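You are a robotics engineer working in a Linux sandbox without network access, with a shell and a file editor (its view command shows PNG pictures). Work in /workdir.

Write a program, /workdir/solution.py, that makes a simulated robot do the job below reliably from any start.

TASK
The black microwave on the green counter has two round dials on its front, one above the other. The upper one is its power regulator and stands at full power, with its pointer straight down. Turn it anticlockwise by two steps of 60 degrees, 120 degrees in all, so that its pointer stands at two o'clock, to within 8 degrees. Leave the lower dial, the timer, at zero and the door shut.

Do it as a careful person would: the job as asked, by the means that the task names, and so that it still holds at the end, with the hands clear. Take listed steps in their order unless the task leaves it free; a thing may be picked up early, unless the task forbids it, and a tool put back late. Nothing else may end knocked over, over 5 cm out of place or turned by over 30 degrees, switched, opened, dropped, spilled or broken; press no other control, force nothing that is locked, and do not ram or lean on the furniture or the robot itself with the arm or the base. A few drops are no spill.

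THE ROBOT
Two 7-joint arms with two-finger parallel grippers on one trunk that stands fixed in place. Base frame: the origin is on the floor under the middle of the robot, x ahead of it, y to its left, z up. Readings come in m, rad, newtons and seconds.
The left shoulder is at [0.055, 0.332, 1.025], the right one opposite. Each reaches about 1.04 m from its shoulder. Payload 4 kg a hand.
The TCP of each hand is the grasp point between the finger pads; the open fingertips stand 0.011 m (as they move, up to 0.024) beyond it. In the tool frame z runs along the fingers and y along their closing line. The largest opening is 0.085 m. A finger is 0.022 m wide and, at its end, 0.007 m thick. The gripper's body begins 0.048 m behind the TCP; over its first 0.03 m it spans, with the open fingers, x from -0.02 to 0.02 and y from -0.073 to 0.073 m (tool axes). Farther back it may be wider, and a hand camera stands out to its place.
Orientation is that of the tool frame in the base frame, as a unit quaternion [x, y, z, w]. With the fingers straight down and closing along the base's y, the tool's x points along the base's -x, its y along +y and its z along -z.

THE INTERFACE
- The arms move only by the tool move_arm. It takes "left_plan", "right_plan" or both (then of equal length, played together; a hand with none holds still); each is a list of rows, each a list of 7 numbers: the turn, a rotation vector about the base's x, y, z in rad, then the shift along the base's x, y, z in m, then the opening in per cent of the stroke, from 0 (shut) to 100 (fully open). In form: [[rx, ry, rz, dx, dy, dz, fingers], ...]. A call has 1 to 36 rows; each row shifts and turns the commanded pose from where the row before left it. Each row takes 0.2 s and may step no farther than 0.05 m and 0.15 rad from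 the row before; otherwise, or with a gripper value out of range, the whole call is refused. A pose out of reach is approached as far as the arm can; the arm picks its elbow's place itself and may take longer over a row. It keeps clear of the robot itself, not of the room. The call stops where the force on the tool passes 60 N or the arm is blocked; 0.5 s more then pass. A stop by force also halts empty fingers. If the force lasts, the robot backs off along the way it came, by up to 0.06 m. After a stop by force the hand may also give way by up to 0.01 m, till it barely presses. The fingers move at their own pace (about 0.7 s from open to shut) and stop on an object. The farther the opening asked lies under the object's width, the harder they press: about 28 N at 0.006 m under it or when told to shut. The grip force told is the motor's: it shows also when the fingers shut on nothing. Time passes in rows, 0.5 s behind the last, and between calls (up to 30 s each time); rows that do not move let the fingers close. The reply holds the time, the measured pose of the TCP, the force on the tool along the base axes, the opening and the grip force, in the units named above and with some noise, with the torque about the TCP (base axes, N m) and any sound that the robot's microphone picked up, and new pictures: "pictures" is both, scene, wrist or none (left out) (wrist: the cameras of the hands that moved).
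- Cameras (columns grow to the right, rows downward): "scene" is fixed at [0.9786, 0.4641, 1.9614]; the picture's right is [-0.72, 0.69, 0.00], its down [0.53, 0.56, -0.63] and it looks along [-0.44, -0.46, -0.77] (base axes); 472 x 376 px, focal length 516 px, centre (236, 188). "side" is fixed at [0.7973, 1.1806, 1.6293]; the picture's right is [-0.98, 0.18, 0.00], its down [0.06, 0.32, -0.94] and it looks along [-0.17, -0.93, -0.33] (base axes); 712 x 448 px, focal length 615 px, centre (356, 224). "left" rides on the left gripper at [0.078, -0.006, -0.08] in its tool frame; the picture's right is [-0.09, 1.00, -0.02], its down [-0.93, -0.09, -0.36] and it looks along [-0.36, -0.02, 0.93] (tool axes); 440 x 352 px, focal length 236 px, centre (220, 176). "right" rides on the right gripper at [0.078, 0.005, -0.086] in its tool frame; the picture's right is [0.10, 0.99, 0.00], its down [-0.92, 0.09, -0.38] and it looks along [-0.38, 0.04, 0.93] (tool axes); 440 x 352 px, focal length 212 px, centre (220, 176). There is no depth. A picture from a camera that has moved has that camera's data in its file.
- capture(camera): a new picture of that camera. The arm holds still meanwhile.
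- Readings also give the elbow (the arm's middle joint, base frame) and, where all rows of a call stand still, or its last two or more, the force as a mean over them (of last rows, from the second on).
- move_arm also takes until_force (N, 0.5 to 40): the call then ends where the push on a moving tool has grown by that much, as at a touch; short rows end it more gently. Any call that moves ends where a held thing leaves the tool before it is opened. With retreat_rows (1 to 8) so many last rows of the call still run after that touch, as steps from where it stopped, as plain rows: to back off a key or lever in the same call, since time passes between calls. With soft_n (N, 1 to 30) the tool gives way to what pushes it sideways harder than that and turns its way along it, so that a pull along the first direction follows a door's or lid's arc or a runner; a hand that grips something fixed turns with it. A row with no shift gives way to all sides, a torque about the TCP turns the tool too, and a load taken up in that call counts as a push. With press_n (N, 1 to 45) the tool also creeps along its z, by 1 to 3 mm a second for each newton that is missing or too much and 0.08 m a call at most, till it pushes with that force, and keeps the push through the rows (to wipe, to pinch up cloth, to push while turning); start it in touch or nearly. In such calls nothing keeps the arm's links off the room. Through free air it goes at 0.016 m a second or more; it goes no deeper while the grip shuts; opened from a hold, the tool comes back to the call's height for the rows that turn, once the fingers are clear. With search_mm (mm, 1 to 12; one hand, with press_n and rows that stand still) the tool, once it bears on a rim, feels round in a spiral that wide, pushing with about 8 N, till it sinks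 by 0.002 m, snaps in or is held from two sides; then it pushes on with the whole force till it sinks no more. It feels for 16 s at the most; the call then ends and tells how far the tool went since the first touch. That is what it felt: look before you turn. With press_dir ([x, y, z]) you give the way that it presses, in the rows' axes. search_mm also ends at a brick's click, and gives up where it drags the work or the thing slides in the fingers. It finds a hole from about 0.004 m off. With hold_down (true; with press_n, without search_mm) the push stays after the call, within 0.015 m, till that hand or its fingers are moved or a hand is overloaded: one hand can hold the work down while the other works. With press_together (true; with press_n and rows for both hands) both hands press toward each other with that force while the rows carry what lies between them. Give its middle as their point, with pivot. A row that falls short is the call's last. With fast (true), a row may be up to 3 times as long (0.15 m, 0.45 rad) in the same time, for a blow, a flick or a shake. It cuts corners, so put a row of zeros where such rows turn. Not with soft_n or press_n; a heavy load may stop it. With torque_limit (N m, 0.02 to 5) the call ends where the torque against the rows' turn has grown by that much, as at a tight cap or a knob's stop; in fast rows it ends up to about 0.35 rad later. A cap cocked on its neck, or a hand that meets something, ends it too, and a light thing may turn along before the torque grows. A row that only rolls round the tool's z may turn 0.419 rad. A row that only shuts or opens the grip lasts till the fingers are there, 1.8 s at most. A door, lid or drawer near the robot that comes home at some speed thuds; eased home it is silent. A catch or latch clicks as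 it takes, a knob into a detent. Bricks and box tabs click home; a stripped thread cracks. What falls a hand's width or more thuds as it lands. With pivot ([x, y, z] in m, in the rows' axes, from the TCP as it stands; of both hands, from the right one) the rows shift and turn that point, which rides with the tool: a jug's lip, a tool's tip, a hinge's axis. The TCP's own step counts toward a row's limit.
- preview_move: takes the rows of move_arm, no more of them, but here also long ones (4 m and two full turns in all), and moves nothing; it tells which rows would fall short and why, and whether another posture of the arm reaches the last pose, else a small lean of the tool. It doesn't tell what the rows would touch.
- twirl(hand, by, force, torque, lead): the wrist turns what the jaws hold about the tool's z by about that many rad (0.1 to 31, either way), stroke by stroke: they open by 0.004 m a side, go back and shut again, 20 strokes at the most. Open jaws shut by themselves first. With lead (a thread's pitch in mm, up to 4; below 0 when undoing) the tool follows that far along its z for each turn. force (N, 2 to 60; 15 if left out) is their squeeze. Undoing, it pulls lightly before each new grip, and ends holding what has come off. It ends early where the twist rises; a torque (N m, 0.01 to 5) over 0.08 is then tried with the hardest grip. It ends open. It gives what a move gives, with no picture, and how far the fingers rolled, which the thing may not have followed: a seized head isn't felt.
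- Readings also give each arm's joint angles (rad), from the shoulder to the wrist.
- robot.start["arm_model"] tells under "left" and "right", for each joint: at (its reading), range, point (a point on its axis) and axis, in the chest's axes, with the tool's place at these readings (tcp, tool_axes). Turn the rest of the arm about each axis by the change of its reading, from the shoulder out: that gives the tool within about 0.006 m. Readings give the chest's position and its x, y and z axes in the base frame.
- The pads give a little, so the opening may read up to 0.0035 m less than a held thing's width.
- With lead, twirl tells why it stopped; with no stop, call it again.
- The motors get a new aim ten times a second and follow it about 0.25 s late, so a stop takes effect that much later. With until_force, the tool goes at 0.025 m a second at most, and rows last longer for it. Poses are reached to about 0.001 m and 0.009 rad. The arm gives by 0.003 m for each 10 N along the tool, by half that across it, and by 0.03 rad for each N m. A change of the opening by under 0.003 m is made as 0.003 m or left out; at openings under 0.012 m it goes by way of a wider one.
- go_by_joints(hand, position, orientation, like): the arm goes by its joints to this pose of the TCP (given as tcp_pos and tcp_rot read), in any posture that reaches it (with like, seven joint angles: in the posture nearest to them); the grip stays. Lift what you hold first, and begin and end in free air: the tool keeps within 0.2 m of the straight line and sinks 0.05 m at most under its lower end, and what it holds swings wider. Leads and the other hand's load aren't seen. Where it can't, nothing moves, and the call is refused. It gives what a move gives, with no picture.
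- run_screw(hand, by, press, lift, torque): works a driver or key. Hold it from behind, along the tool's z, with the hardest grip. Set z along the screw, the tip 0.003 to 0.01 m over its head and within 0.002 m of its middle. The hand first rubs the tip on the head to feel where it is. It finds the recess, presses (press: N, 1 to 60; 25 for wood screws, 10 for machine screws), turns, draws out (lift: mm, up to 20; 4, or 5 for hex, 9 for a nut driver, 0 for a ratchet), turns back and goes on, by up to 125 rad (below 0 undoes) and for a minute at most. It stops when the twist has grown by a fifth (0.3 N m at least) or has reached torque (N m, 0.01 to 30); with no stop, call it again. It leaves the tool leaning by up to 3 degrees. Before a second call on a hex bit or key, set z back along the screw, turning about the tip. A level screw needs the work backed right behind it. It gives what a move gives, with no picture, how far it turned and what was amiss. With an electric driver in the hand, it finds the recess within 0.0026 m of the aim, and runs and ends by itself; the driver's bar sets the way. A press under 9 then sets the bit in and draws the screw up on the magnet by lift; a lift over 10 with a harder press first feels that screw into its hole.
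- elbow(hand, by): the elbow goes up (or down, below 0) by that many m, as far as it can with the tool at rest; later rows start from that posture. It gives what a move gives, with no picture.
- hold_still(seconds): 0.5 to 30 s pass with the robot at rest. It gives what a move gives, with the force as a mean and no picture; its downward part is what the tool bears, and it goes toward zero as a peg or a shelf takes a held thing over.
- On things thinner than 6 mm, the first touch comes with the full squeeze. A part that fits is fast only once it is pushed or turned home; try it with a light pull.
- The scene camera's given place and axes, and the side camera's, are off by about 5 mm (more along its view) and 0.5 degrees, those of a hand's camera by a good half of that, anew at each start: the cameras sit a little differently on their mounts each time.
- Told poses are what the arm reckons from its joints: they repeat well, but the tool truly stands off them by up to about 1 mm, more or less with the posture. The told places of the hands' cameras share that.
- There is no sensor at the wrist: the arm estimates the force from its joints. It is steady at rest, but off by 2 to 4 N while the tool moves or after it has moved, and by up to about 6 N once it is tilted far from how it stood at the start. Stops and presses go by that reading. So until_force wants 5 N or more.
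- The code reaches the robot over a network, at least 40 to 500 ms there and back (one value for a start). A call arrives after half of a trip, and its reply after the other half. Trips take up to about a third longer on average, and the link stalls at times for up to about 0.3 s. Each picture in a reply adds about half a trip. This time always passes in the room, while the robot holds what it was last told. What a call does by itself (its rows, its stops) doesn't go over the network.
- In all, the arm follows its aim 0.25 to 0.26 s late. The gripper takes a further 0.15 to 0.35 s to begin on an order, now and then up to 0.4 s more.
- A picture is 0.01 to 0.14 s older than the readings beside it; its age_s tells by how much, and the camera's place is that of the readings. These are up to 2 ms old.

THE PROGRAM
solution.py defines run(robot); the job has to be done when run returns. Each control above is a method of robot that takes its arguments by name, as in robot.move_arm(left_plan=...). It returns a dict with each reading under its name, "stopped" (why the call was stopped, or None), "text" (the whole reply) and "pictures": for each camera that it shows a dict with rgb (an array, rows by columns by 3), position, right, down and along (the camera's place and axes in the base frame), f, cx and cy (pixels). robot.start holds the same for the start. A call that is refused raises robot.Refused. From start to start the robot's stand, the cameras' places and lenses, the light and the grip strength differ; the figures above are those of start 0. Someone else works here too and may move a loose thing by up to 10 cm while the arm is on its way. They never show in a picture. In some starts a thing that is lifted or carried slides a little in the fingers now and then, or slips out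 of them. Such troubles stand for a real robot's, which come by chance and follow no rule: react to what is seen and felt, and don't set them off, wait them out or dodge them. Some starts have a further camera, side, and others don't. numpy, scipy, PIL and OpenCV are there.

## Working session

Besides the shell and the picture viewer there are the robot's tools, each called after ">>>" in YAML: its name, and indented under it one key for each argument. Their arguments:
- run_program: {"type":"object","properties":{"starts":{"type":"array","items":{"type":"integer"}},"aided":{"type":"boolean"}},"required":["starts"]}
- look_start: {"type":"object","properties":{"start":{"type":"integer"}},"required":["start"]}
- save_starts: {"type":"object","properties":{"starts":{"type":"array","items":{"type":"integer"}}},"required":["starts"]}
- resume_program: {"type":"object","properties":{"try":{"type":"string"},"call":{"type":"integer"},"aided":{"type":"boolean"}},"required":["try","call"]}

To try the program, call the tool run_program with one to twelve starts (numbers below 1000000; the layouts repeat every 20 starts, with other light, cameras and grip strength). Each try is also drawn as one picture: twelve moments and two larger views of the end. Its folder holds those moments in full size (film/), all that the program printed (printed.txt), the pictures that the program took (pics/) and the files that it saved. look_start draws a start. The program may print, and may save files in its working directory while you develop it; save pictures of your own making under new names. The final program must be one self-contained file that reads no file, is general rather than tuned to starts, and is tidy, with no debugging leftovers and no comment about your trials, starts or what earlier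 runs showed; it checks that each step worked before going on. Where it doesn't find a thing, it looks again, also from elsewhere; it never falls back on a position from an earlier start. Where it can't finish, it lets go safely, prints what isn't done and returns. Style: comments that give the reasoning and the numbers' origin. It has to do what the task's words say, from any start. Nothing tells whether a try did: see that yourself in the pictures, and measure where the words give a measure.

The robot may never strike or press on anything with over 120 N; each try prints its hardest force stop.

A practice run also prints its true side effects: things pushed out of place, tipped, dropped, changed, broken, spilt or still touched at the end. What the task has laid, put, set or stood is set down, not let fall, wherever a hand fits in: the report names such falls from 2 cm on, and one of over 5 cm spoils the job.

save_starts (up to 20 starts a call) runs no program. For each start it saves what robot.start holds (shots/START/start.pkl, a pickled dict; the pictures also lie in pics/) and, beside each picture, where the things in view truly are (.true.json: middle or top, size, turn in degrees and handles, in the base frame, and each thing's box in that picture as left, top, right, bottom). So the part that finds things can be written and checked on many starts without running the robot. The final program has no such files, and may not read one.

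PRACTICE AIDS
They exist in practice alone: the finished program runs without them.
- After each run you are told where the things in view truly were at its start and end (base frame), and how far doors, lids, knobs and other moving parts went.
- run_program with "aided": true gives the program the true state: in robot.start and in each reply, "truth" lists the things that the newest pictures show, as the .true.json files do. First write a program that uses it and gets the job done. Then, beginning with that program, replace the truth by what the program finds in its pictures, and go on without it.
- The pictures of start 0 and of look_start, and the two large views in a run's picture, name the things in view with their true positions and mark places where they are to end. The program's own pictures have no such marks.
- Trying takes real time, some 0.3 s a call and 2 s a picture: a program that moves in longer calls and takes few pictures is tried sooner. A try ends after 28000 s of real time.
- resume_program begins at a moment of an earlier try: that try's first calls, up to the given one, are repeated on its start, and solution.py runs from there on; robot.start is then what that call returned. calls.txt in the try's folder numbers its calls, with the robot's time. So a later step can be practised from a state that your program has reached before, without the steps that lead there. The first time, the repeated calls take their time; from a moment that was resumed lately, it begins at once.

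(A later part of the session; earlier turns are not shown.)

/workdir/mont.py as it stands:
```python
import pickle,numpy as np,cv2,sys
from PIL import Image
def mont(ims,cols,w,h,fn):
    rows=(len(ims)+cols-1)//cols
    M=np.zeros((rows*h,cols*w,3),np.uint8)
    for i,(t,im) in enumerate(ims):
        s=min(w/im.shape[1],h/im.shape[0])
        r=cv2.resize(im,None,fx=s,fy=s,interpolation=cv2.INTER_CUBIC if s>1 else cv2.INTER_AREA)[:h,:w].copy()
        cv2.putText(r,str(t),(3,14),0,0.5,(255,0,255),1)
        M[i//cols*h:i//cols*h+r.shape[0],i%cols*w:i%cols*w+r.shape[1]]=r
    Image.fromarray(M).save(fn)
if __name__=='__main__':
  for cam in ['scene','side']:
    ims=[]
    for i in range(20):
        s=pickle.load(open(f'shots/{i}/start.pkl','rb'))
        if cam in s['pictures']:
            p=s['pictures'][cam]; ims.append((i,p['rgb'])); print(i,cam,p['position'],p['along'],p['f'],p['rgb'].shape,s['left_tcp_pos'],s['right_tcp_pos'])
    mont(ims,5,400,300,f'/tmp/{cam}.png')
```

View /tmp/scene.png

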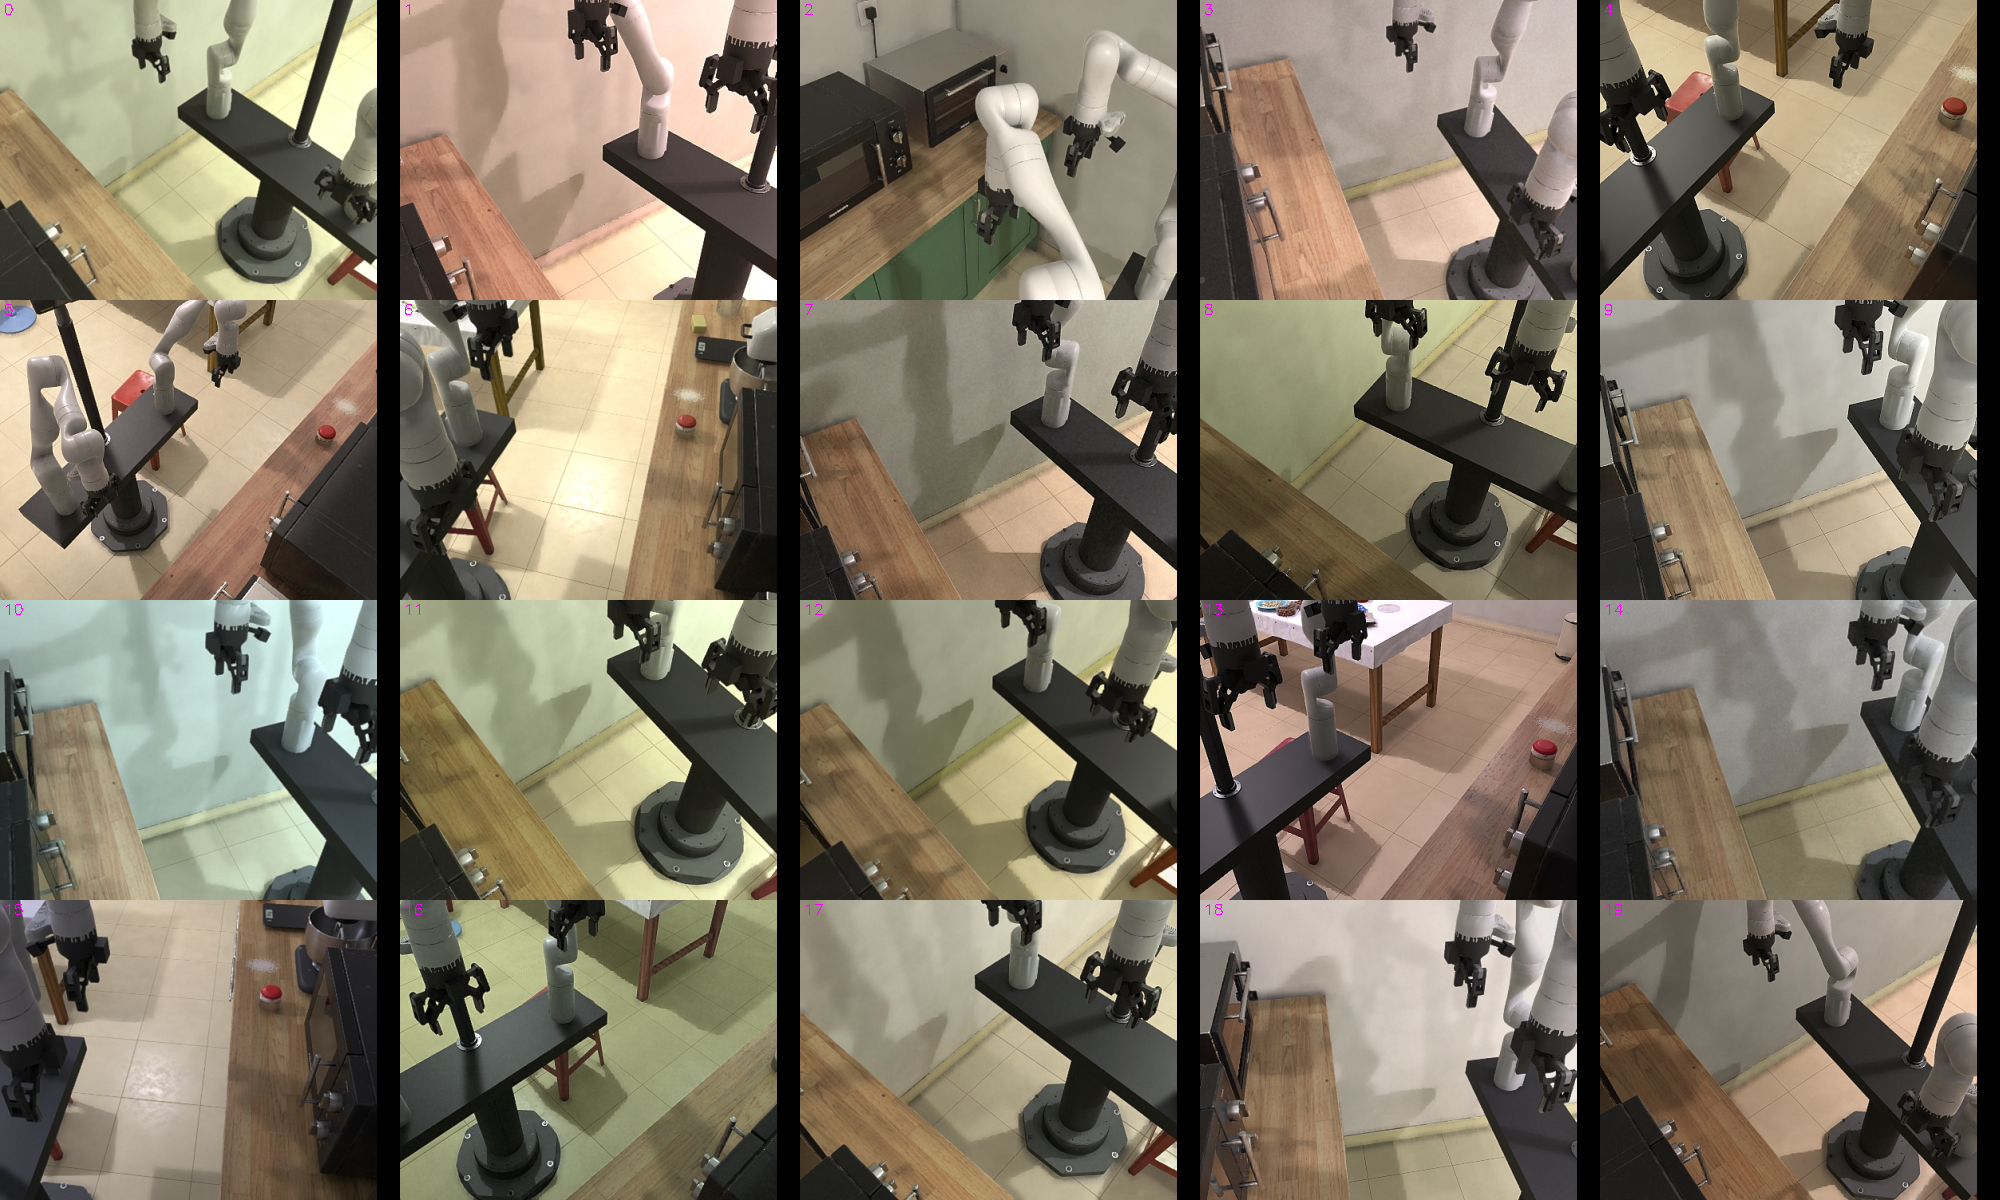

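View /tmp/side.png

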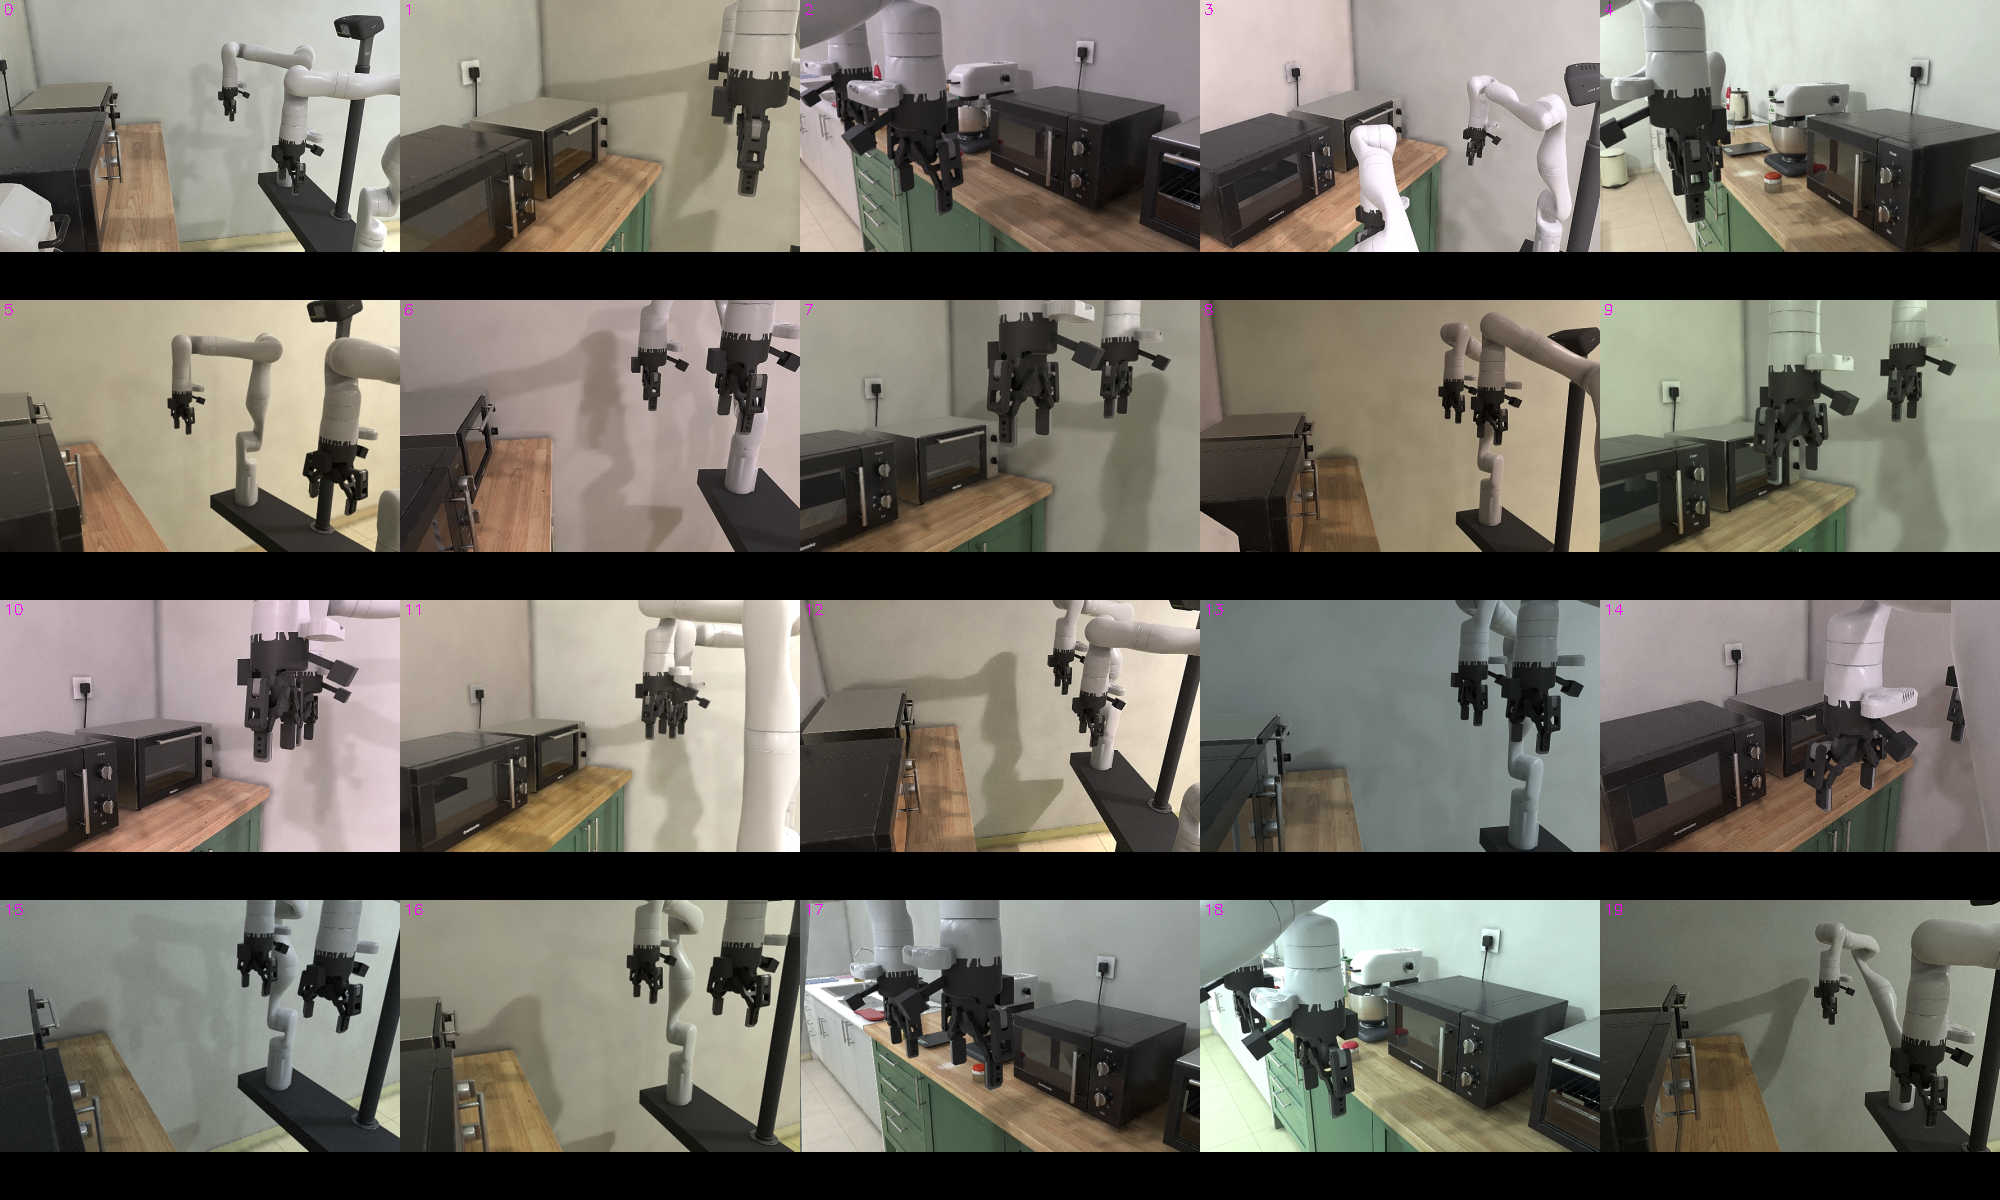

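```bash
cd /workdir; cat > z.py <<'E'
import pickle,json,numpy as np
from mont import mont
ims=[]
for i in [2,4,7,9,10,14,17,18]:
    s=pickle.load(open(f'shots/{i}/start.pkl','rb'))
    b=json.load(open(f'shots/{i}/pics/000_side.true.json'))['things'][0]['box']
    cx,cy=(b[0]+b[2])//2,(b[1]+b[3])//2
    ims.append((i,s['pictures']['side']['rgb'][cy-45:cy+105,cx-65:cx+45]))
mont(ims,4,440,600,'/tmp/z.png')
for i in range(20):
    s=pickle.load(open(f'shots/{i}/start.pkl','rb'))
    print(i,s['left_tcp_rot'],s['right_tcp_rot'],s['left_joint angles'],s['right_joint angles'],[ (s['pictures'][c]['f'],s['pictures'][c]['rgb'].shape[:2]) for c in ('left','right')])
E
python3 z.py
```

```text
0 [0.0, 1.0, 0.0, 0.0] [-0.001, 1.0, -0.001, 0.001] [-1.255, 0.393, -1.733, 1.566, 0.387, 1.637, 2.676] [-1.909, -0.375, -1.339, 1.567, -0.367, 1.656, -2.587] [(235.7, (352, 440)), (212.5, (352, 440))]
1 [-0.002, 1.0, 0.0, 0.001] [0.0, 1.0, 0.0, 0.001] [0.66, 0.15, 0.037, 1.236, -0.005, 1.756, 2.513] [2.229, -0.496, 1.274, 1.384, 0.499, 1.874, 2.311] [(220.7, (352, 440)), (267.2, (352, 440))]
2 [-0.001, 1.0, 0.0, 0.0] [0.0, 1.0, 0.0, 0.0] [0.583, 0.234, -0.098, 0.894, 0.024, 2.016, 2.475] [0.508, 0.017, 0.031, 1.148, 0.0, 1.976, 2.665] [(260.4, (352, 440)), (241.3, (352, 440))]
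3 [0.0, 1.0, -0.004, -0.004] [0.0, 1.0, -0.001, 0.001] [2.016, -0.707, 1.075, 1.616, 0.628, 1.848, 2.276] [-1.909, -0.375, -1.339, 1.567, -0.367, 1.656, -2.587] [(254.1, (352, 440)), (235.0, (352, 440))]
4 [-0.001, 1.0, 0.001, 0.001] [0.0, 1.0, 0.001, 0.002] [0.716, 0.466, 1.251, 1.258, -0.445, 1.709, -2.71] [0.476, 0.099, -0.059, 0.99, 0.007, 2.049, 2.609] [(248.6, (352, 440)), (236.3, (352, 440))]
5 [0.0, 1.0, 0.0, 0.0] [0.001, 1.0, 0.0, 0.0] [-1.134, 0.583, -1.897, 1.569, 0.559, 1.749, 2.431] [-1.88, -0.304, -1.408, 1.569, -0.298, 1.621, -2.681] [(235.2, (352, 440)), (241.5, (352, 440))]
6 [0.0, 1.0, 0.0, 0.0] [0.0, 1.0, 0.0, -0.001] [0.578, 0.037, 0.049, 1.33, -0.002, 1.775, 2.613] [-0.185, 0.279, -0.801, 1.381, 0.199, 1.566, 2.545] [(243.1, (352, 440)), (211.1, (352, 440))]
7 [0.0, 1.0, 0.0, 0.0] [0.0, 1.0, 0.0, 0.001] [0.511, 0.082, -0.056, 1.23, 0.005, 1.831, 2.576] [0.679, -0.019, 0.188, 1.351, 0.005, 1.808, 2.653] [(238.1, (352, 440)), (227.9, (352, 440))]
8 [0.0, 1.0, 0.0, 0.0] [0.0, 1.0, 0.0, 0.0] [0.63, 0.204, 0.023, 0.888, -0.005, 2.049, 2.531] [0.452, 0.04, -0.031, 1.084, 0.002, 2.018, 2.658] [(236.4, (352, 440)), (244.8, (352, 440))]
9 [0.0, 1.0, 0.0, 0.0] [-0.001, 1.0, 0.0, 0.0] [-0.077, 0.122, -0.429, 1.487, 0.051, 1.543, 2.791] [0.593, 0.14, -0.037, 1.276, 0.005, 1.726, 2.513] [(222.4, (352, 440)), (258.9, (352, 440))]
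10 [0.0, 1.0, 0.0, 0.0] [-0.001, 1.0, 0.001, 0.001] [0.529, 0.105, -0.066, 1.239, 0.007, 1.798, 2.548] [-0.211, 0.234, -0.77, 1.29, 0.162, 1.679, 2.616] [(248.4, (352, 440)), (214.4, (352, 440))]
11 [0.0, 1.0, 0.0, 0.0] [0.001, 1.0, 0.0, -0.001] [0.485, 0.047, -0.061, 1.335, 0.002, 1.759, 2.597] [0.623, 0.169, -0.037, 1.337, 0.005, 1.637, 2.482] [(220.5, (352, 440)), (242.3, (352, 440))]
12 [-0.001, 1.0, 0.0, 0.0] [-0.001, 1.0, 0.0, 0.0] [0.141, 0.084, -0.469, 1.421, 0.037, 1.646, 2.534] [0.541, 0.063, -0.01, 1.274, 0.0, 1.805, 2.592] [(211.5, (352, 440)), (213.2, (352, 440))]
13 [0.0, 1.0, 0.0, -0.001] [0.001, 1.0, 0.001, 0.0] [0.45, 0.115, -0.141, 1.098, 0.017, 1.93, 2.557] [0.531, 0.178, -0.119, 1.023, 0.021, 1.943, 2.501] [(254.9, (352, 440)), (236.1, (352, 440))]
14 [-0.001, 1.0, 0.0, 0.001] [0.0, 1.0, 0.0, 0.0] [-0.632, 0.236, -1.189, 1.337, 0.222, 1.71, 2.625] [0.677, 0.216, -0.002, 1.127, 0.0, 1.798, 2.463] [(250.3, (352, 440)), (250.0, (352, 440))]
15 [0.0, 1.0, 0.001, 0.0] [0.001, 1.0, 0.0, 0.001] [0.473, 0.185, -0.201, 1.009, 0.04, 1.951, 2.487] [0.52, 0.136, -0.079, 1.065, 0.012, 1.941, 2.545] [(226.2, (352, 440)), (235.3, (352, 440))]
16 [0.0, 1.0, 0.0, 0.0] [0.0, 1.0, 0.0, 0.0] [0.445, 0.056, -0.063, 1.093, 0.003, 1.995, 2.635] [0.52, 0.101, -0.052, 1.134, 0.005, 1.904, 2.573] [(218.8, (352, 440)), (236.5, (352, 440))]
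17 [-0.001, 1.0, 0.001, 0.0] [0.0, 1.0, 0.0, 0.0] [0.333, 0.08, -0.264, 1.401, 0.023, 1.663, 2.545] [0.569, 0.145, -0.058, 1.178, 0.009, 1.819, 2.519] [(242.3, (352, 440)), (241.5, (352, 440))]
18 [0.0, 1.0, 0.0, 0.0] [0.0, 1.0, 0.0, 0.001] [0.497, 0.07, -0.016, 1.059, 0.002, 2.012, 2.63] [0.499, 0.171, -0.124, 0.941, 0.023, 2.03, 2.531] [(266.2, (352, 440)), (219.6, (352, 440))]
19 [0.0, 1.0, 0.0, -0.001] [0.0, 1.0, 0.001, 0.0] [1.768, -0.422, 1.258, 1.621, 0.401, 1.653, 2.637] [1.963, -0.649, 1.112, 1.62, 0.59, 1.801, 2.346] [(259.3, (352, 440)), (223.7, (352, 440))]
```

View /tmp/z.png

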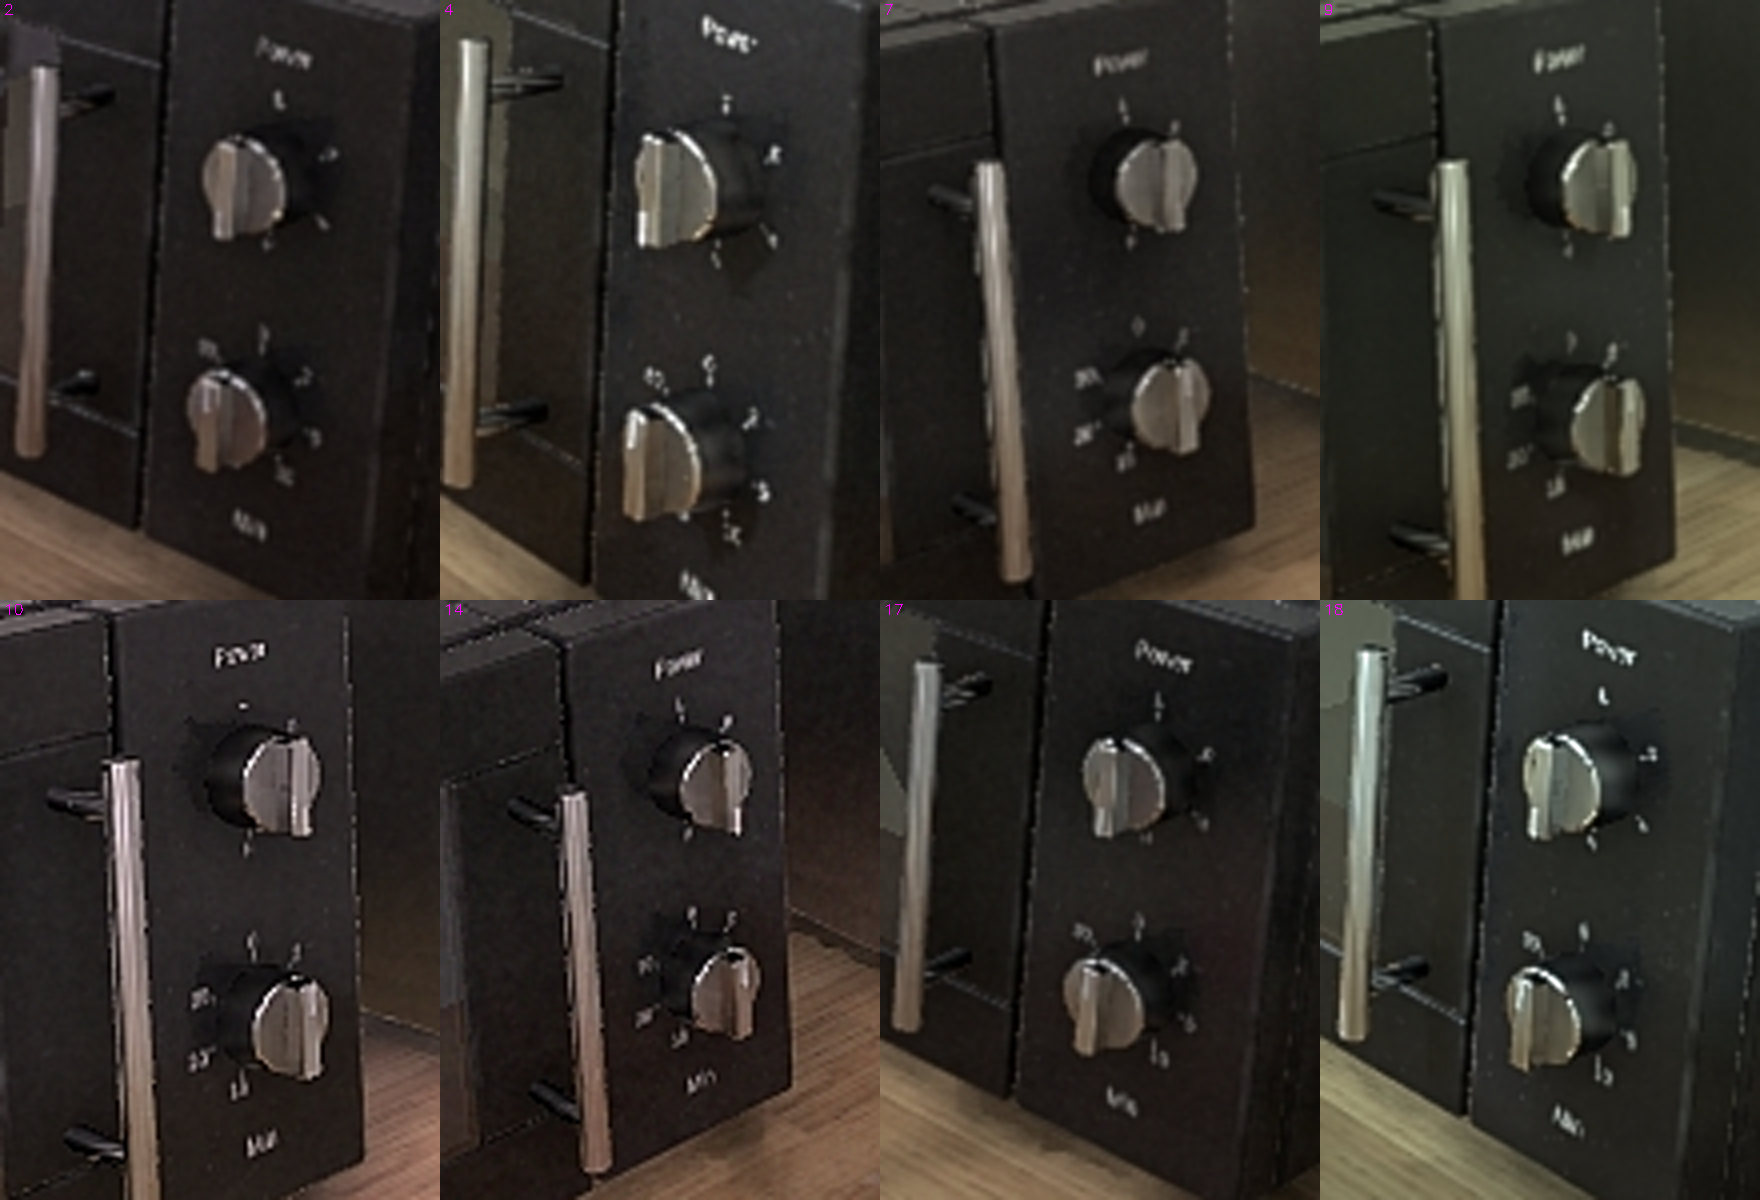

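```bash
cd /workdir; cat > solution.py <<'E'
import numpy as np, pickle
from scipy.spatial.transform import Rotation as Rot

class Arm:
    def __init__(s, robot, hand):
        s.robot=robot; s.hand=hand; s.last=robot.start; s.fingers=100
    @property
    def pos(s): return np.array(s.last[s.hand+'_tcp_pos'])
    @property
    def rot(s): return Rot.from_quat(s.last[s.hand+'_tcp_rot'])
    def rows(s, rows, **k):
        s.last=s.robot.move_arm(**{s.hand+'_plan':[list(map(float,r)) for r in rows]},**k)
        l=s.last;h=s.hand
        print(l['time_s'],l['stopped'],l[h+'_tcp_pos'],l[h+'_ft_force'],l[h+'_moment'],l[h+'_finger_gap'],l[h+'_finger_force'],l[h+'_joint angles'],l[h+'_elbow'],[ (k,l[k]) for k in l if 'sound' in k])
        return l
    def go(s,p,R=None,turn=None,step=0.045,settle=1,**k):
        d=np.array(p)-s.pos
        w=turn if turn is not None else ((R*s.rot.inv()).as_rotvec() if R is not None else np.zeros(3))
        n=int(max(1,np.ceil(np.linalg.norm(d)/step),np.ceil(np.linalg.norm(w)/0.14)))
        return s.rows([[*(w/n),*(d/n),s.fingers]]*n+[[0]*6+[s.fingers]]*settle,**k)

def facing(yaw,roll=0,pitch=0):
    base=Rot.from_matrix(np.array([[0,0,1],[0,-1,0],[1,0,0]],float).T)
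    return Rot.from_euler('z',yaw)*Rot.from_euler('y',pitch)*base*Rot.from_euler('z',roll)

def run(robot):
    t=[x for x in robot.start['truth'] if x['name']=='microwave power dial'][0] if isinstance(robot.start['truth'],list) else None
    print(robot.start['truth'])
    L=Arm(robot,'left'); A=Arm(robot,'right')
    p=L.pos
    if p[1]<0.33: L.go([p[0],0.34,p[2]]); A.last=L.last
    shots=[]
    def snap(tag):
        r=robot.capture(camera='right'); pic=r['pictures']['right']
        shots.append(dict(tag=tag,pic=pic,pos=A.pos,quat=A.rot.as_quat(),truth=r.get('truth')))
        pickle.dump(dict(shots=shots,t=t),open('shots.pkl','wb'))
    q7=A.last['right_joint angles'][6]
    A.go([0.42,-0.2,1.18],turn=np.array([0,0,-np.sign(q7)*np.pi/2]))
    A.go([0.55,-0.08,1.12],facing(0,0,-0.3))
    snap('far')
    A.go([0.55,0.02,1.12],facing(0,0,-0.3))
    snap('far')
    piv=np.array(t['pivot']); ax=np.array(t['axis']); ax/=np.linalg.norm(ax); yaw=np.arctan2(ax[1],ax[0])
    A.go(piv-0.16*ax+[0,0,-0.06],facing(yaw,0,-0.1)); snap('mid')
    for roll in (0,-1.05,-2.1,1.05,0):
        A.go(piv-0.08*ax,facing(yaw,roll)); snap('near')
    A.go(piv-0.07*ax+[0,0,-0.078],facing(yaw,0)); snap('axis')
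    A.fingers=0
    A.go(piv-0.07*ax,facing(yaw,0),settle=4); snap('shut')
    r=A.go(piv-0.03*ax,step=0.003,settle=0,until_force=6); print(r['text']); snap('touch')
    A.go(piv-0.07*ax)
    side=np.cross([0,0,1],ax)
    A.go(piv-0.07*ax-side*0.017)
    r=A.go(piv-0.02*ax-side*0.017,step=0.003,settle=0,until_force=6); snap('touch')
    A.go(piv-0.07*ax-side*0.017)
    A.fingers=22
    A.go(piv-0.07*ax,settle=4)
    r=A.go(piv-0.02*ax,step=0.003,settle=0,until_force=6); snap('touch')
    A.go(piv-0.12*ax)
E
```

```text
(no output)
```

>>> run_program:
  starts: [0,1]
  aided: true

```text
start 0: the program ran to its end; ended at 53 s after 32 calls; force stops 0; side effects: none; picture: runs/002_start0/film.png
truly, at the start (base frame, m): microwave power dial middle [0.897, -0.045, 1.177], turned to 180.0 degrees (shut 0.0, open 180.0)
truly, at the end (base frame, m): microwave power dial middle [0.897, -0.045, 1.177], turned to 180.0 degrees (shut 0.0, open 180.0); microwave timer dial middle [0.897, -0.045, 1.073], turned to -0.0 degrees (shut 0.0, open 300.0); microwave door middle [0.934, 0.198, 1.12], turned to 0.0 degrees (shut 0.0, open 100.0); mini oven door middle [0.935, -0.418, 1.123], turned to -0.0 degrees (shut 0.0, open 88.0); microwave turntable middle [1.11, 0.184, 1.021], turned to 0.0 degrees (shut 0.0, open 90.0)
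truly, parts that move: microwave power dial turns from 0 (shut) to 180 (open) degrees: 180 at the start, 180 to 180 on the way, 180 at the end; microwave timer dial turns from 0 (shut) to 300 (open) degrees: -0 at the start, -0 to -0 on the way, -0 at the end; microwave door turns from 0 (shut) to 100 (open) degrees: 0 at the start, 0 to 0 on the way, 0 at the end; mini oven door turns from 0 (shut) to 88 (open) degrees: -0 at the start, -0 to -0 on the way, -0 at the end; microwave turntable turns from 0 (shut) to 90 (open) degrees: 0 at the start, 0 to 0 on the way, 0 at the end
.091, -1.072, -1.876, 1.285, 2.831, 0.147, 2.456] [0.233, -0.0001, 1.221] []
time_s: 38.2
left_tcp_pos: [0.3738, 0.3356, 1.1298]
left_tcp_rot: [0.0, 1.0, 0.0, 0.0]
left_ft_force: [-1.2, -0.6, -0.2]
left_moment: [0.02, -0.13, 0.03]
left_finger_gap: 0.0852
left_finger_force: 0.0
left_joint angles: [-1.255, 0.393, -1.733, 1.566, 0.389, 1.637, 2.676]
left_elbow: [0.0958, 0.482, 1.4161]
right_tcp_pos: [0.8524, -0.0436, 1.1772]
right_tcp_rot: [0.708, -0.01, 0.706, 0.011]
right_ft_force: [-0.8, -0.1, -2.8]
right_moment: [-0.04, -0.38, -0.15]
right_finger_gap: 0.0
right_finger_force: 17.7
right_joint angles: [-2.091, -1.072, -1.876, 1.285, 2.831, 0.147, 2.456]
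right_elbow: [0.233, -0.0001, 1.221]
right joints allow a turn about the tool's z of: [6.283, -0.873]
chest position: [0.0001, -0.0003, 1.0248]
chest axes: [[1.0, 0.0, 0.0], [0.0, 1.0, 0.0], [0.0, 0.0, 1.0]]
stopped in row 6 (right hand): the force on the tool changed by as much as was asked; the commanded pose now lies on the row's line, as far along as the tool got
40.0 None [0.8414, -0.0447, 1.177] [0.0, 0.6, -1.4] [0.16, -0.15, -0.19] 0.0 23.1 [-2.065, -1.059, -1.869, 1.33, 2.834, 0.168, 2.457] [0.223, 0.0021, 1.2252] []
41.1 None [0.8407, -0.0612, 1.1772] [1.5, -0.6, -2.1] [0.01, -0.36, -0.1] 0.0 22.6 [-2.079, -1.033, -1.895, 1.367, 2.861, 0.209, 2.463] [0.2249, -0.0049, 1.235] []
44.1 stopped in row 10 (right hand): the force on the tool changed by as much as was asked; the commanded pose now lies on the row's line, as far along as the tool got [0.8638, -0.0614, 1.1769] [-1.4, -0.7, -2.0] [-0.19, -0.29, -0.04] 0.0 22.8 [-2.138, -1.056, -1.913, 1.281, 2.861, 0.178, 2.454] [0.2468, -0.0109, 1.2268] []
45.8 None [0.8406, -0.061, 1.1767] [-0.6, 0.5, -1.0] [0.21, 0.08, -0.27] 0.0 22.2 [-2.084, -1.025, -1.915, 1.367, 2.812, 0.215, 2.525] [0.2259, -0.007, 1.238] []
47.6 None [0.8407, -0.0436, 1.1776] [-0.1, 0.5, -2.0] [0.05, -0.25, -0.22] 0.0189 0.0 [-2.063, -1.058, -1.876, 1.326, 2.779, 0.164, 2.517] [0.2231, 0.0019, 1.226] []
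50.5 stopped in row 10 (right hand): the force on the tool changed by as much as was asked; the commanded pose now lies on the row's line, as far along as the tool got [0.8639, -0.0443, 1.1774] [-0.9, -1.1, -1.3] [-0.07, 0.03, -0.04] 0.0189 0.0 [-2.122, -1.08, -1.89, 1.241, 2.777, 0.133, 2.51] [0.2442, -0.004, 1.2179] []
52.4 None [0.7915, -0.0428, 1.1765] [-1.5, 0.0, -0.7] [-0.03, -0.09, -0.06] 0.0189 0.0 [-1.937, -1.021, -1.834, 1.494, 2.787, 0.222, 2.517] [0.177, 0.0131, 1.2401] []

start 1: the program ran to its end; ended at 48 s after 33 calls; force stops 0; side effects: none; picture: runs/002_start1/film.png
truly, at the start (base frame, m): microwave power dial middle [0.853, -0.09, 1.034], turned to 180.0 degrees (shut 0.0, open 180.0)
truly, at the end (base frame, m): microwave power dial middle [0.853, -0.09, 1.034], turned to 180.0 degrees (shut 0.0, open 180.0); microwave timer dial middle [0.853, -0.09, 0.943], turned to -0.0 degrees (shut 0.0, open 300.0); microwave door middle [0.901, 0.121, 0.984], turned to 0.0 degrees (shut 0.0, open 100.0); mini oven door middle [0.862, -0.418, 0.986], turned to -0.0 degrees (shut 0.0, open 88.0); microwave turntable middle [1.054, 0.097, 0.897], turned to 0.0 degrees (shut 0.0, open 90.0)
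truly, parts that move: microwave power dial turns from 0 (shut) to 180 (open) degrees: 180 at the start, 180 to 180 on the way, 180 at the end; microwave timer dial turns from 0 (shut) to 300 (open) degrees: -0 at the start, -0 to -0 on the way, -0 at the end; microwave door turns from 0 (shut) to 100 (open) degrees: 0 at the start, 0 to 0 on the way, 0 at the end; mini oven door turns from 0 (shut) to 88 (open) degrees: -0 at the start, -0 to -0 on the way, -0 at the end; microwave turntable turns from 0 (shut) to 90 (open) degrees: 0 at the start, 0 to 0 on the way, 0 at the end
02, -0.15, 0.13] 0.0 26.6 [0.944, 2.103, 2.55, 1.595, 0.915, -0.815, 3.044] [0.2849, -0.048, 0.8081] []
time_s: 36.3
left_tcp_pos: [0.3602, 0.3397, 1.1896]
left_tcp_rot: [-0.002, 1.0, 0.0, 0.001]
left_ft_force: [-0.5, 0.8, -1.1]
left_moment: [-0.06, 0.03, 0.0]
left_finger_gap: 0.0851
left_finger_force: 0.1
left_joint angles: [1.171, -0.112, 1.075, 1.447, 0.099, 1.745, 3.058]
left_elbow: [0.0521, 0.371, 1.444]
right_tcp_pos: [0.8122, -0.085, 1.0348]
right_tcp_rot: [0.706, -0.037, 0.707, 0.037]
right_ft_force: [-5.2, -1.1, 0.6]
right_moment: [0.02, -0.15, 0.13]
right_finger_gap: 0.0
right_finger_force: 26.6
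right_joint angles: [0.944, 2.103, 2.55, 1.595, 0.915, -0.815, 3.044]
right_elbow: [0.2849, -0.048, 0.8081]
right joints allow a turn about the tool's z of: [6.283, -0.175]
chest position: [0.0002, 0.0002, 1.0248]
chest axes: [[1.0, 0.0, 0.0], [0.0, 1.0, 0.0], [0.0, 0.0, 1.0]]
stopped in row 8 (right hand): the force on the tool changed by as much as was asked; the commanded pose now lies on the row's line, as far along as the tool got
37.4 None [0.7963, -0.0847, 1.0335] [-1.8, -2.2, -1.3] [0.08, -0.35, 0.31] 0.0 25.7 [0.97, 2.122, 2.55, 1.646, 0.911, -0.84, 3.061] [0.275, -0.0451, 0.801] []
38.4 None [0.7944, -0.1008, 1.0339] [-1.8, -1.5, -2.9] [0.03, -0.66, 0.14] 0.0 25.7 [0.915, 2.155, 2.62, 1.682, 0.859, -0.897, 3.058] [0.287, -0.064, 0.79] []
40.8 stopped in row 10 (right hand): the force on the tool changed by as much as was asked; the commanded pose now lies on the row's line, as far along as the tool got [0.8162, -0.1024, 1.0334] [-3.5, -1.8, -3.9] [-0.05, -0.67, 0.25] 0.0 25.7 [0.883, 2.131, 2.609, 1.614, 0.855, -0.855, 3.046] [0.298, -0.0671, 0.7991] []
41.9 None [0.7947, -0.1017, 1.0349] [-2.8, -0.9, -2.8] [0.1, -0.56, 0.07] 0.0 26.5 [0.918, 2.15, 2.611, 1.684, 0.857, -0.892, 3.068] [0.286, -0.0617, 0.7911] []
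43.5 None [0.7961, -0.0841, 1.0335] [-2.9, -2.3, -2.8] [0.0, -0.51, 0.35] 0.0187 0.0 [0.932, 2.143, 2.621, 1.642, 0.908, -0.88, 3.011] [0.283, -0.058, 0.794] []
46.3 stopped in row 11 (right hand): the force on the tool changed by as much as was asked; the commanded pose now lies on the row's line, as far along as the tool got [0.8218, -0.0859, 1.0338] [-3.8, -1.6, -2.2] [0.1, -0.53, 0.16] 0.0187 0.2 [0.897, 2.114, 2.609, 1.562, 0.908, -0.831, 2.995] [0.2968, -0.0611, 0.805] []
47.5 None [0.7473, -0.0792, 1.0337] [-1.9, -2.0, -3.8] [-0.03, -0.76, 0.2] 0.0187 0.2 [1.019, 2.189, 2.623, 1.785, 0.934, -0.955, 3.046] [0.254, -0.049, 0.779] []
```

```bash
cd /workdir; ls runs/002_start0; head -22 runs/002_start0/printed.txt | cut -c1-260;  head -14 runs/002_start1/printed.txt | cut -c1-260; python3 -c "
import pickle
from mont import mont
ims=[]
for r in ('002_start0','002_start1'):
    d=pickle.load(open(f'runs/{r}/shots.pkl','rb'))
    ims+=[(s['tag'],s['pic']['rgb']) for s in d['shots'][:10]]
mont(ims,5,400,320,'/tmp/z.png')
"
```

```text
calls.txt
film
film.png
pics
printed.txt
shots.pkl
solution.py
[{'name': 'microwave power dial', 'centre': [0.897, -0.045, 1.177], 'handles': [[0.897, -0.045, 1.177]], 'moves': 'turns', 'axis': [1.0, -0.03, 0.0], 'pivot': [0.911, -0.046, 1.177], 'now': 180.0, 'shut_open': [0.0, 180.0]}]
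3.3 None [0.4194, -0.1997, 1.1798] [0.3, -1.3, 0.2] [-0.03, -0.08, -0.29] 0.0852 0.0 [-2.058, -0.326, -1.943, 1.213, -0.312, 1.796, -1.545] [0.1129, -0.1989, 1.4209] []
9.0 None [0.5468, -0.0832, 1.1234] [0.1, -2.3, -1.0] [-0.18, -0.18, 0.08] 0.0852 0.0 [-2.211, -0.67, -3.06, 2.283, 2.248, 1.667, -3.061] [0.202, -0.1088, 1.3539] []
11.1 None [0.55, 0.0201, 1.1194] [0.1, -0.1, -0.3] [0.04, -0.05, -0.14] 0.0852 0.1 [-1.888, -0.803, -2.786, 2.018, 2.115, 1.47, -2.974] [0.138, -0.036, 1.316] []
13.5 None [0.7511, -0.0423, 1.1181] [-0.3, -0.6, -2.2] [0.0, -0.36, -0.15] 0.0852 0.2 [-2.274, -0.787, -2.737, 1.7, 2.368, 0.963, -2.909] [0.2411, -0.0899, 1.32] []
15.8 None [0.831, -0.0433, 1.1771] [-1.5, 0.0, -0.7] [0.0, -0.06, -0.26] 0.0852 0.0 [-2.377, -0.759, -2.71, 1.377, 2.213, 0.574, -2.621] [0.2579, -0.116, 1.3278] []
19.0 None [0.8309, -0.0423, 1.1767] [0.4, 0.8, -0.5] [0.06, -0.23, -0.26] 0.0852 0.1 [-2.199, -0.845, -2.346, 1.37, 2.239, 0.401, -1.827] [0.234, -0.0639, 1.301] []
22.1 None [0.831, -0.0447, 1.1769] [1.1, -0.8, -0.8] [0.17, -0.13, -0.1] 0.0852 0.2 [-2.073, -0.984, -2.005, 1.368, 2.471, 0.244, -1.251] [0.2178, -0.0129, 1.253] []
28.1 None [0.8314, -0.0444, 1.1765] [0.0, 0.1, -1.2] [0.08, -0.05, -0.18] 0.0852 0.1 [-2.042, -1.047, -1.878, 1.365, 2.752, 0.187, 1.503] [0.215, 0.004, 1.2299] []
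31.3 None [0.8309, -0.0437, 1.1771] [0.1, -1.0, 0.0] [0.02, 0.06, 0.07] 0.0852 0.0 [-2.039, -1.052, -1.866, 1.367, 2.812, 0.185, 2.482] [0.214, 0.0051, 1.2278] []
33.1 None [0.8405, -0.0443, 1.0989] [-0.3, -0.6, -0.9] [-0.08, -0.15, -0.11] 0.0852 0.0 [-2.053, -1.206, -1.866, 1.4, 2.728, 0.278, 2.419] [0.2312, 0.0262, 1.1691] []
35.6 None [0.8411, -0.0438, 1.1773] [0.9, 0.7, -2.0] [0.11, -0.15, -0.23] 0.0 22.4 [-2.063, -1.061, -1.869, 1.326, 2.831, 0.164, 2.459] [0.223, 0.0029, 1.2249] []
38.2 stopped in row 6 (right hand): the force on the tool changed by as much as was asked; the commanded pose now lies on the row's line, as far along as the tool got [0.8524, -0.0436, 1.1772] [-0.8, -0.1, -2.8] [-0.04, -0.38, -0.15] 0.0 17.7 [-2.091, -1.072, 
time_s: 38.2
left_tcp_pos: [0.3738, 0.3356, 1.1298]
left_tcp_rot: [0.0, 1.0, 0.0, 0.0]
left_ft_force: [-1.2, -0.6, -0.2]
left_moment: [0.02, -0.13, 0.03]
left_finger_gap: 0.0852
left_finger_force: 0.0
left_joint angles: [-1.255, 0.393, -1.733, 1.566, 0.389, 1.637, 2.676]
left_elbow: [0.0958, 0.482, 1.4161]
[{'name': 'microwave power dial', 'centre': [0.853, -0.09, 1.034], 'handles': [[0.853, -0.09, 1.034]], 'moves': 'turns', 'axis': [0.99, -0.1, 0.0], 'pivot': [0.866, -0.091, 1.034], 'now': 180.0, 'shut_open': [0.0, 180.0]}]
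3.4 None [0.3602, 0.3397, 1.1895] [0.7, 0.1, -1.7] [-0.06, 0.1, -0.2] 0.0851 0.1 [1.173, -0.112, 1.077, 1.447, 0.099, 1.745, 3.058] [0.0519, 0.3719, 1.444] []
6.5 None [0.4193, -0.2001, 1.1791] [-1.4, -1.3, -0.3] [0.16, -0.23, -0.01] 0.0851 0.0 [2.606, -0.295, 1.948, 1.267, 0.278, 1.758, 0.983] [0.1668, -0.377, 1.4289] []
13.0 None [0.5502, -0.079, 1.1202] [-3.5, -2.9, -1.8] [-0.05, -0.25, 0.3] 0.0851 0.0 [0.574, 0.791, -0.463, 2.279, -0.771, -2.026, 0.33] [0.3129, -0.1739, 1.3229] []
14.5 None [0.5502, 0.02, 1.1191] [-1.6, -3.3, -2.3] [-0.14, -0.38, 0.33] 0.0851 0.0 [0.901, 0.801, -0.227, 2.018, -0.925, -1.824, 0.382] [0.2509, -0.097, 1.319] []
16.5 None [0.707, -0.0757, 0.9745] [-3.0, -1.6, -1.8] [-0.06, -0.28, 0.13] 0.0851 0.0 [0.607, 1.025, -0.126, 1.847, -0.747, -1.543, 0.269] [0.3582, -0.1301, 1.2438] []
18.0 None [0.7861, -0.0826, 1.0336] [-1.0, 0.2, -2.3] [0.0, -0.55, -0.05] 0.0851 0.1 [0.51, 0.887, -0.122, 1.656, -0.757, -1.169, 0.469] [0.3471, -0.176, 1.2918] []
20.5 None [0.7862, -0.0821, 1.0337] [-1.6, -1.8, -0.8] [0.08, -0.41, 0.19] 0.0851 0.1 [0.689, 0.885, 0.164, 1.662, -0.815, -1.045, 1.379] [0.3151, -0.127, 1.29] []
23.0 None [0.7862, -0.0832, 1.0339] [-3.0, 0.9, -1.6] [0.0, -0.44, -0.23] 0.0851 0.1 [0.862, 0.911, 0.452, 1.676, -0.843, -0.89, 2.269] [0.282, -0.0801, 1.2811] []
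28.4 None [0.7864, -0.0833, 1.0335] [-2.8, 0.2, -0.7] [-0.06, -0.33, -0.09] 0.0851 0.2 [1.257, 1.768, 1.894, 1.689, 0.705, -0.435, 2.744] [0.2001, 0.0569, 0.936] []
30.9 None [0.7865, -0.0832, 1.0341] [-3.3, -1.8, -0.1] [0.1, -0.21, 0.24] 0.0851 0.1 [0.979, 2.131, 2.567, 1.676, 0.911, -0.873, 3.06] [0.2719, -0.045, 0.798] []
32.2 None [0.7957, -0.0837, 0.9563] [-3.0, -2.2, -2.8] [-0.04, -0.55, 0.38] 0.0851 0.0 [1.082, 2.201, 2.334, 1.634, 0.93, -0.639, 3.047] [0.232, -0.0399, 0.773] []
34.1 None [0.7964, -0.0845, 1.0344] [-2.6, -1.5, -0.6] [0.08, -0.17, 0.15] 0.0 26.0 [0.967, 2.122, 2.559, 1.644, 0.911, -0.845, 3.054] [0.277, -0.047, 0.8009] []
36.3 stopped in row 8 (right hand): the force on the tool changed by as much as was asked; the commanded pose now lies on the row's line, as far along as the tool got [0.8122, -0.085, 1.0348] [-5.2, -1.1, 0.6] [0.02, -0.15, 0.13] 0.0 26.6 [0.944, 2.103, 2.55, 
```

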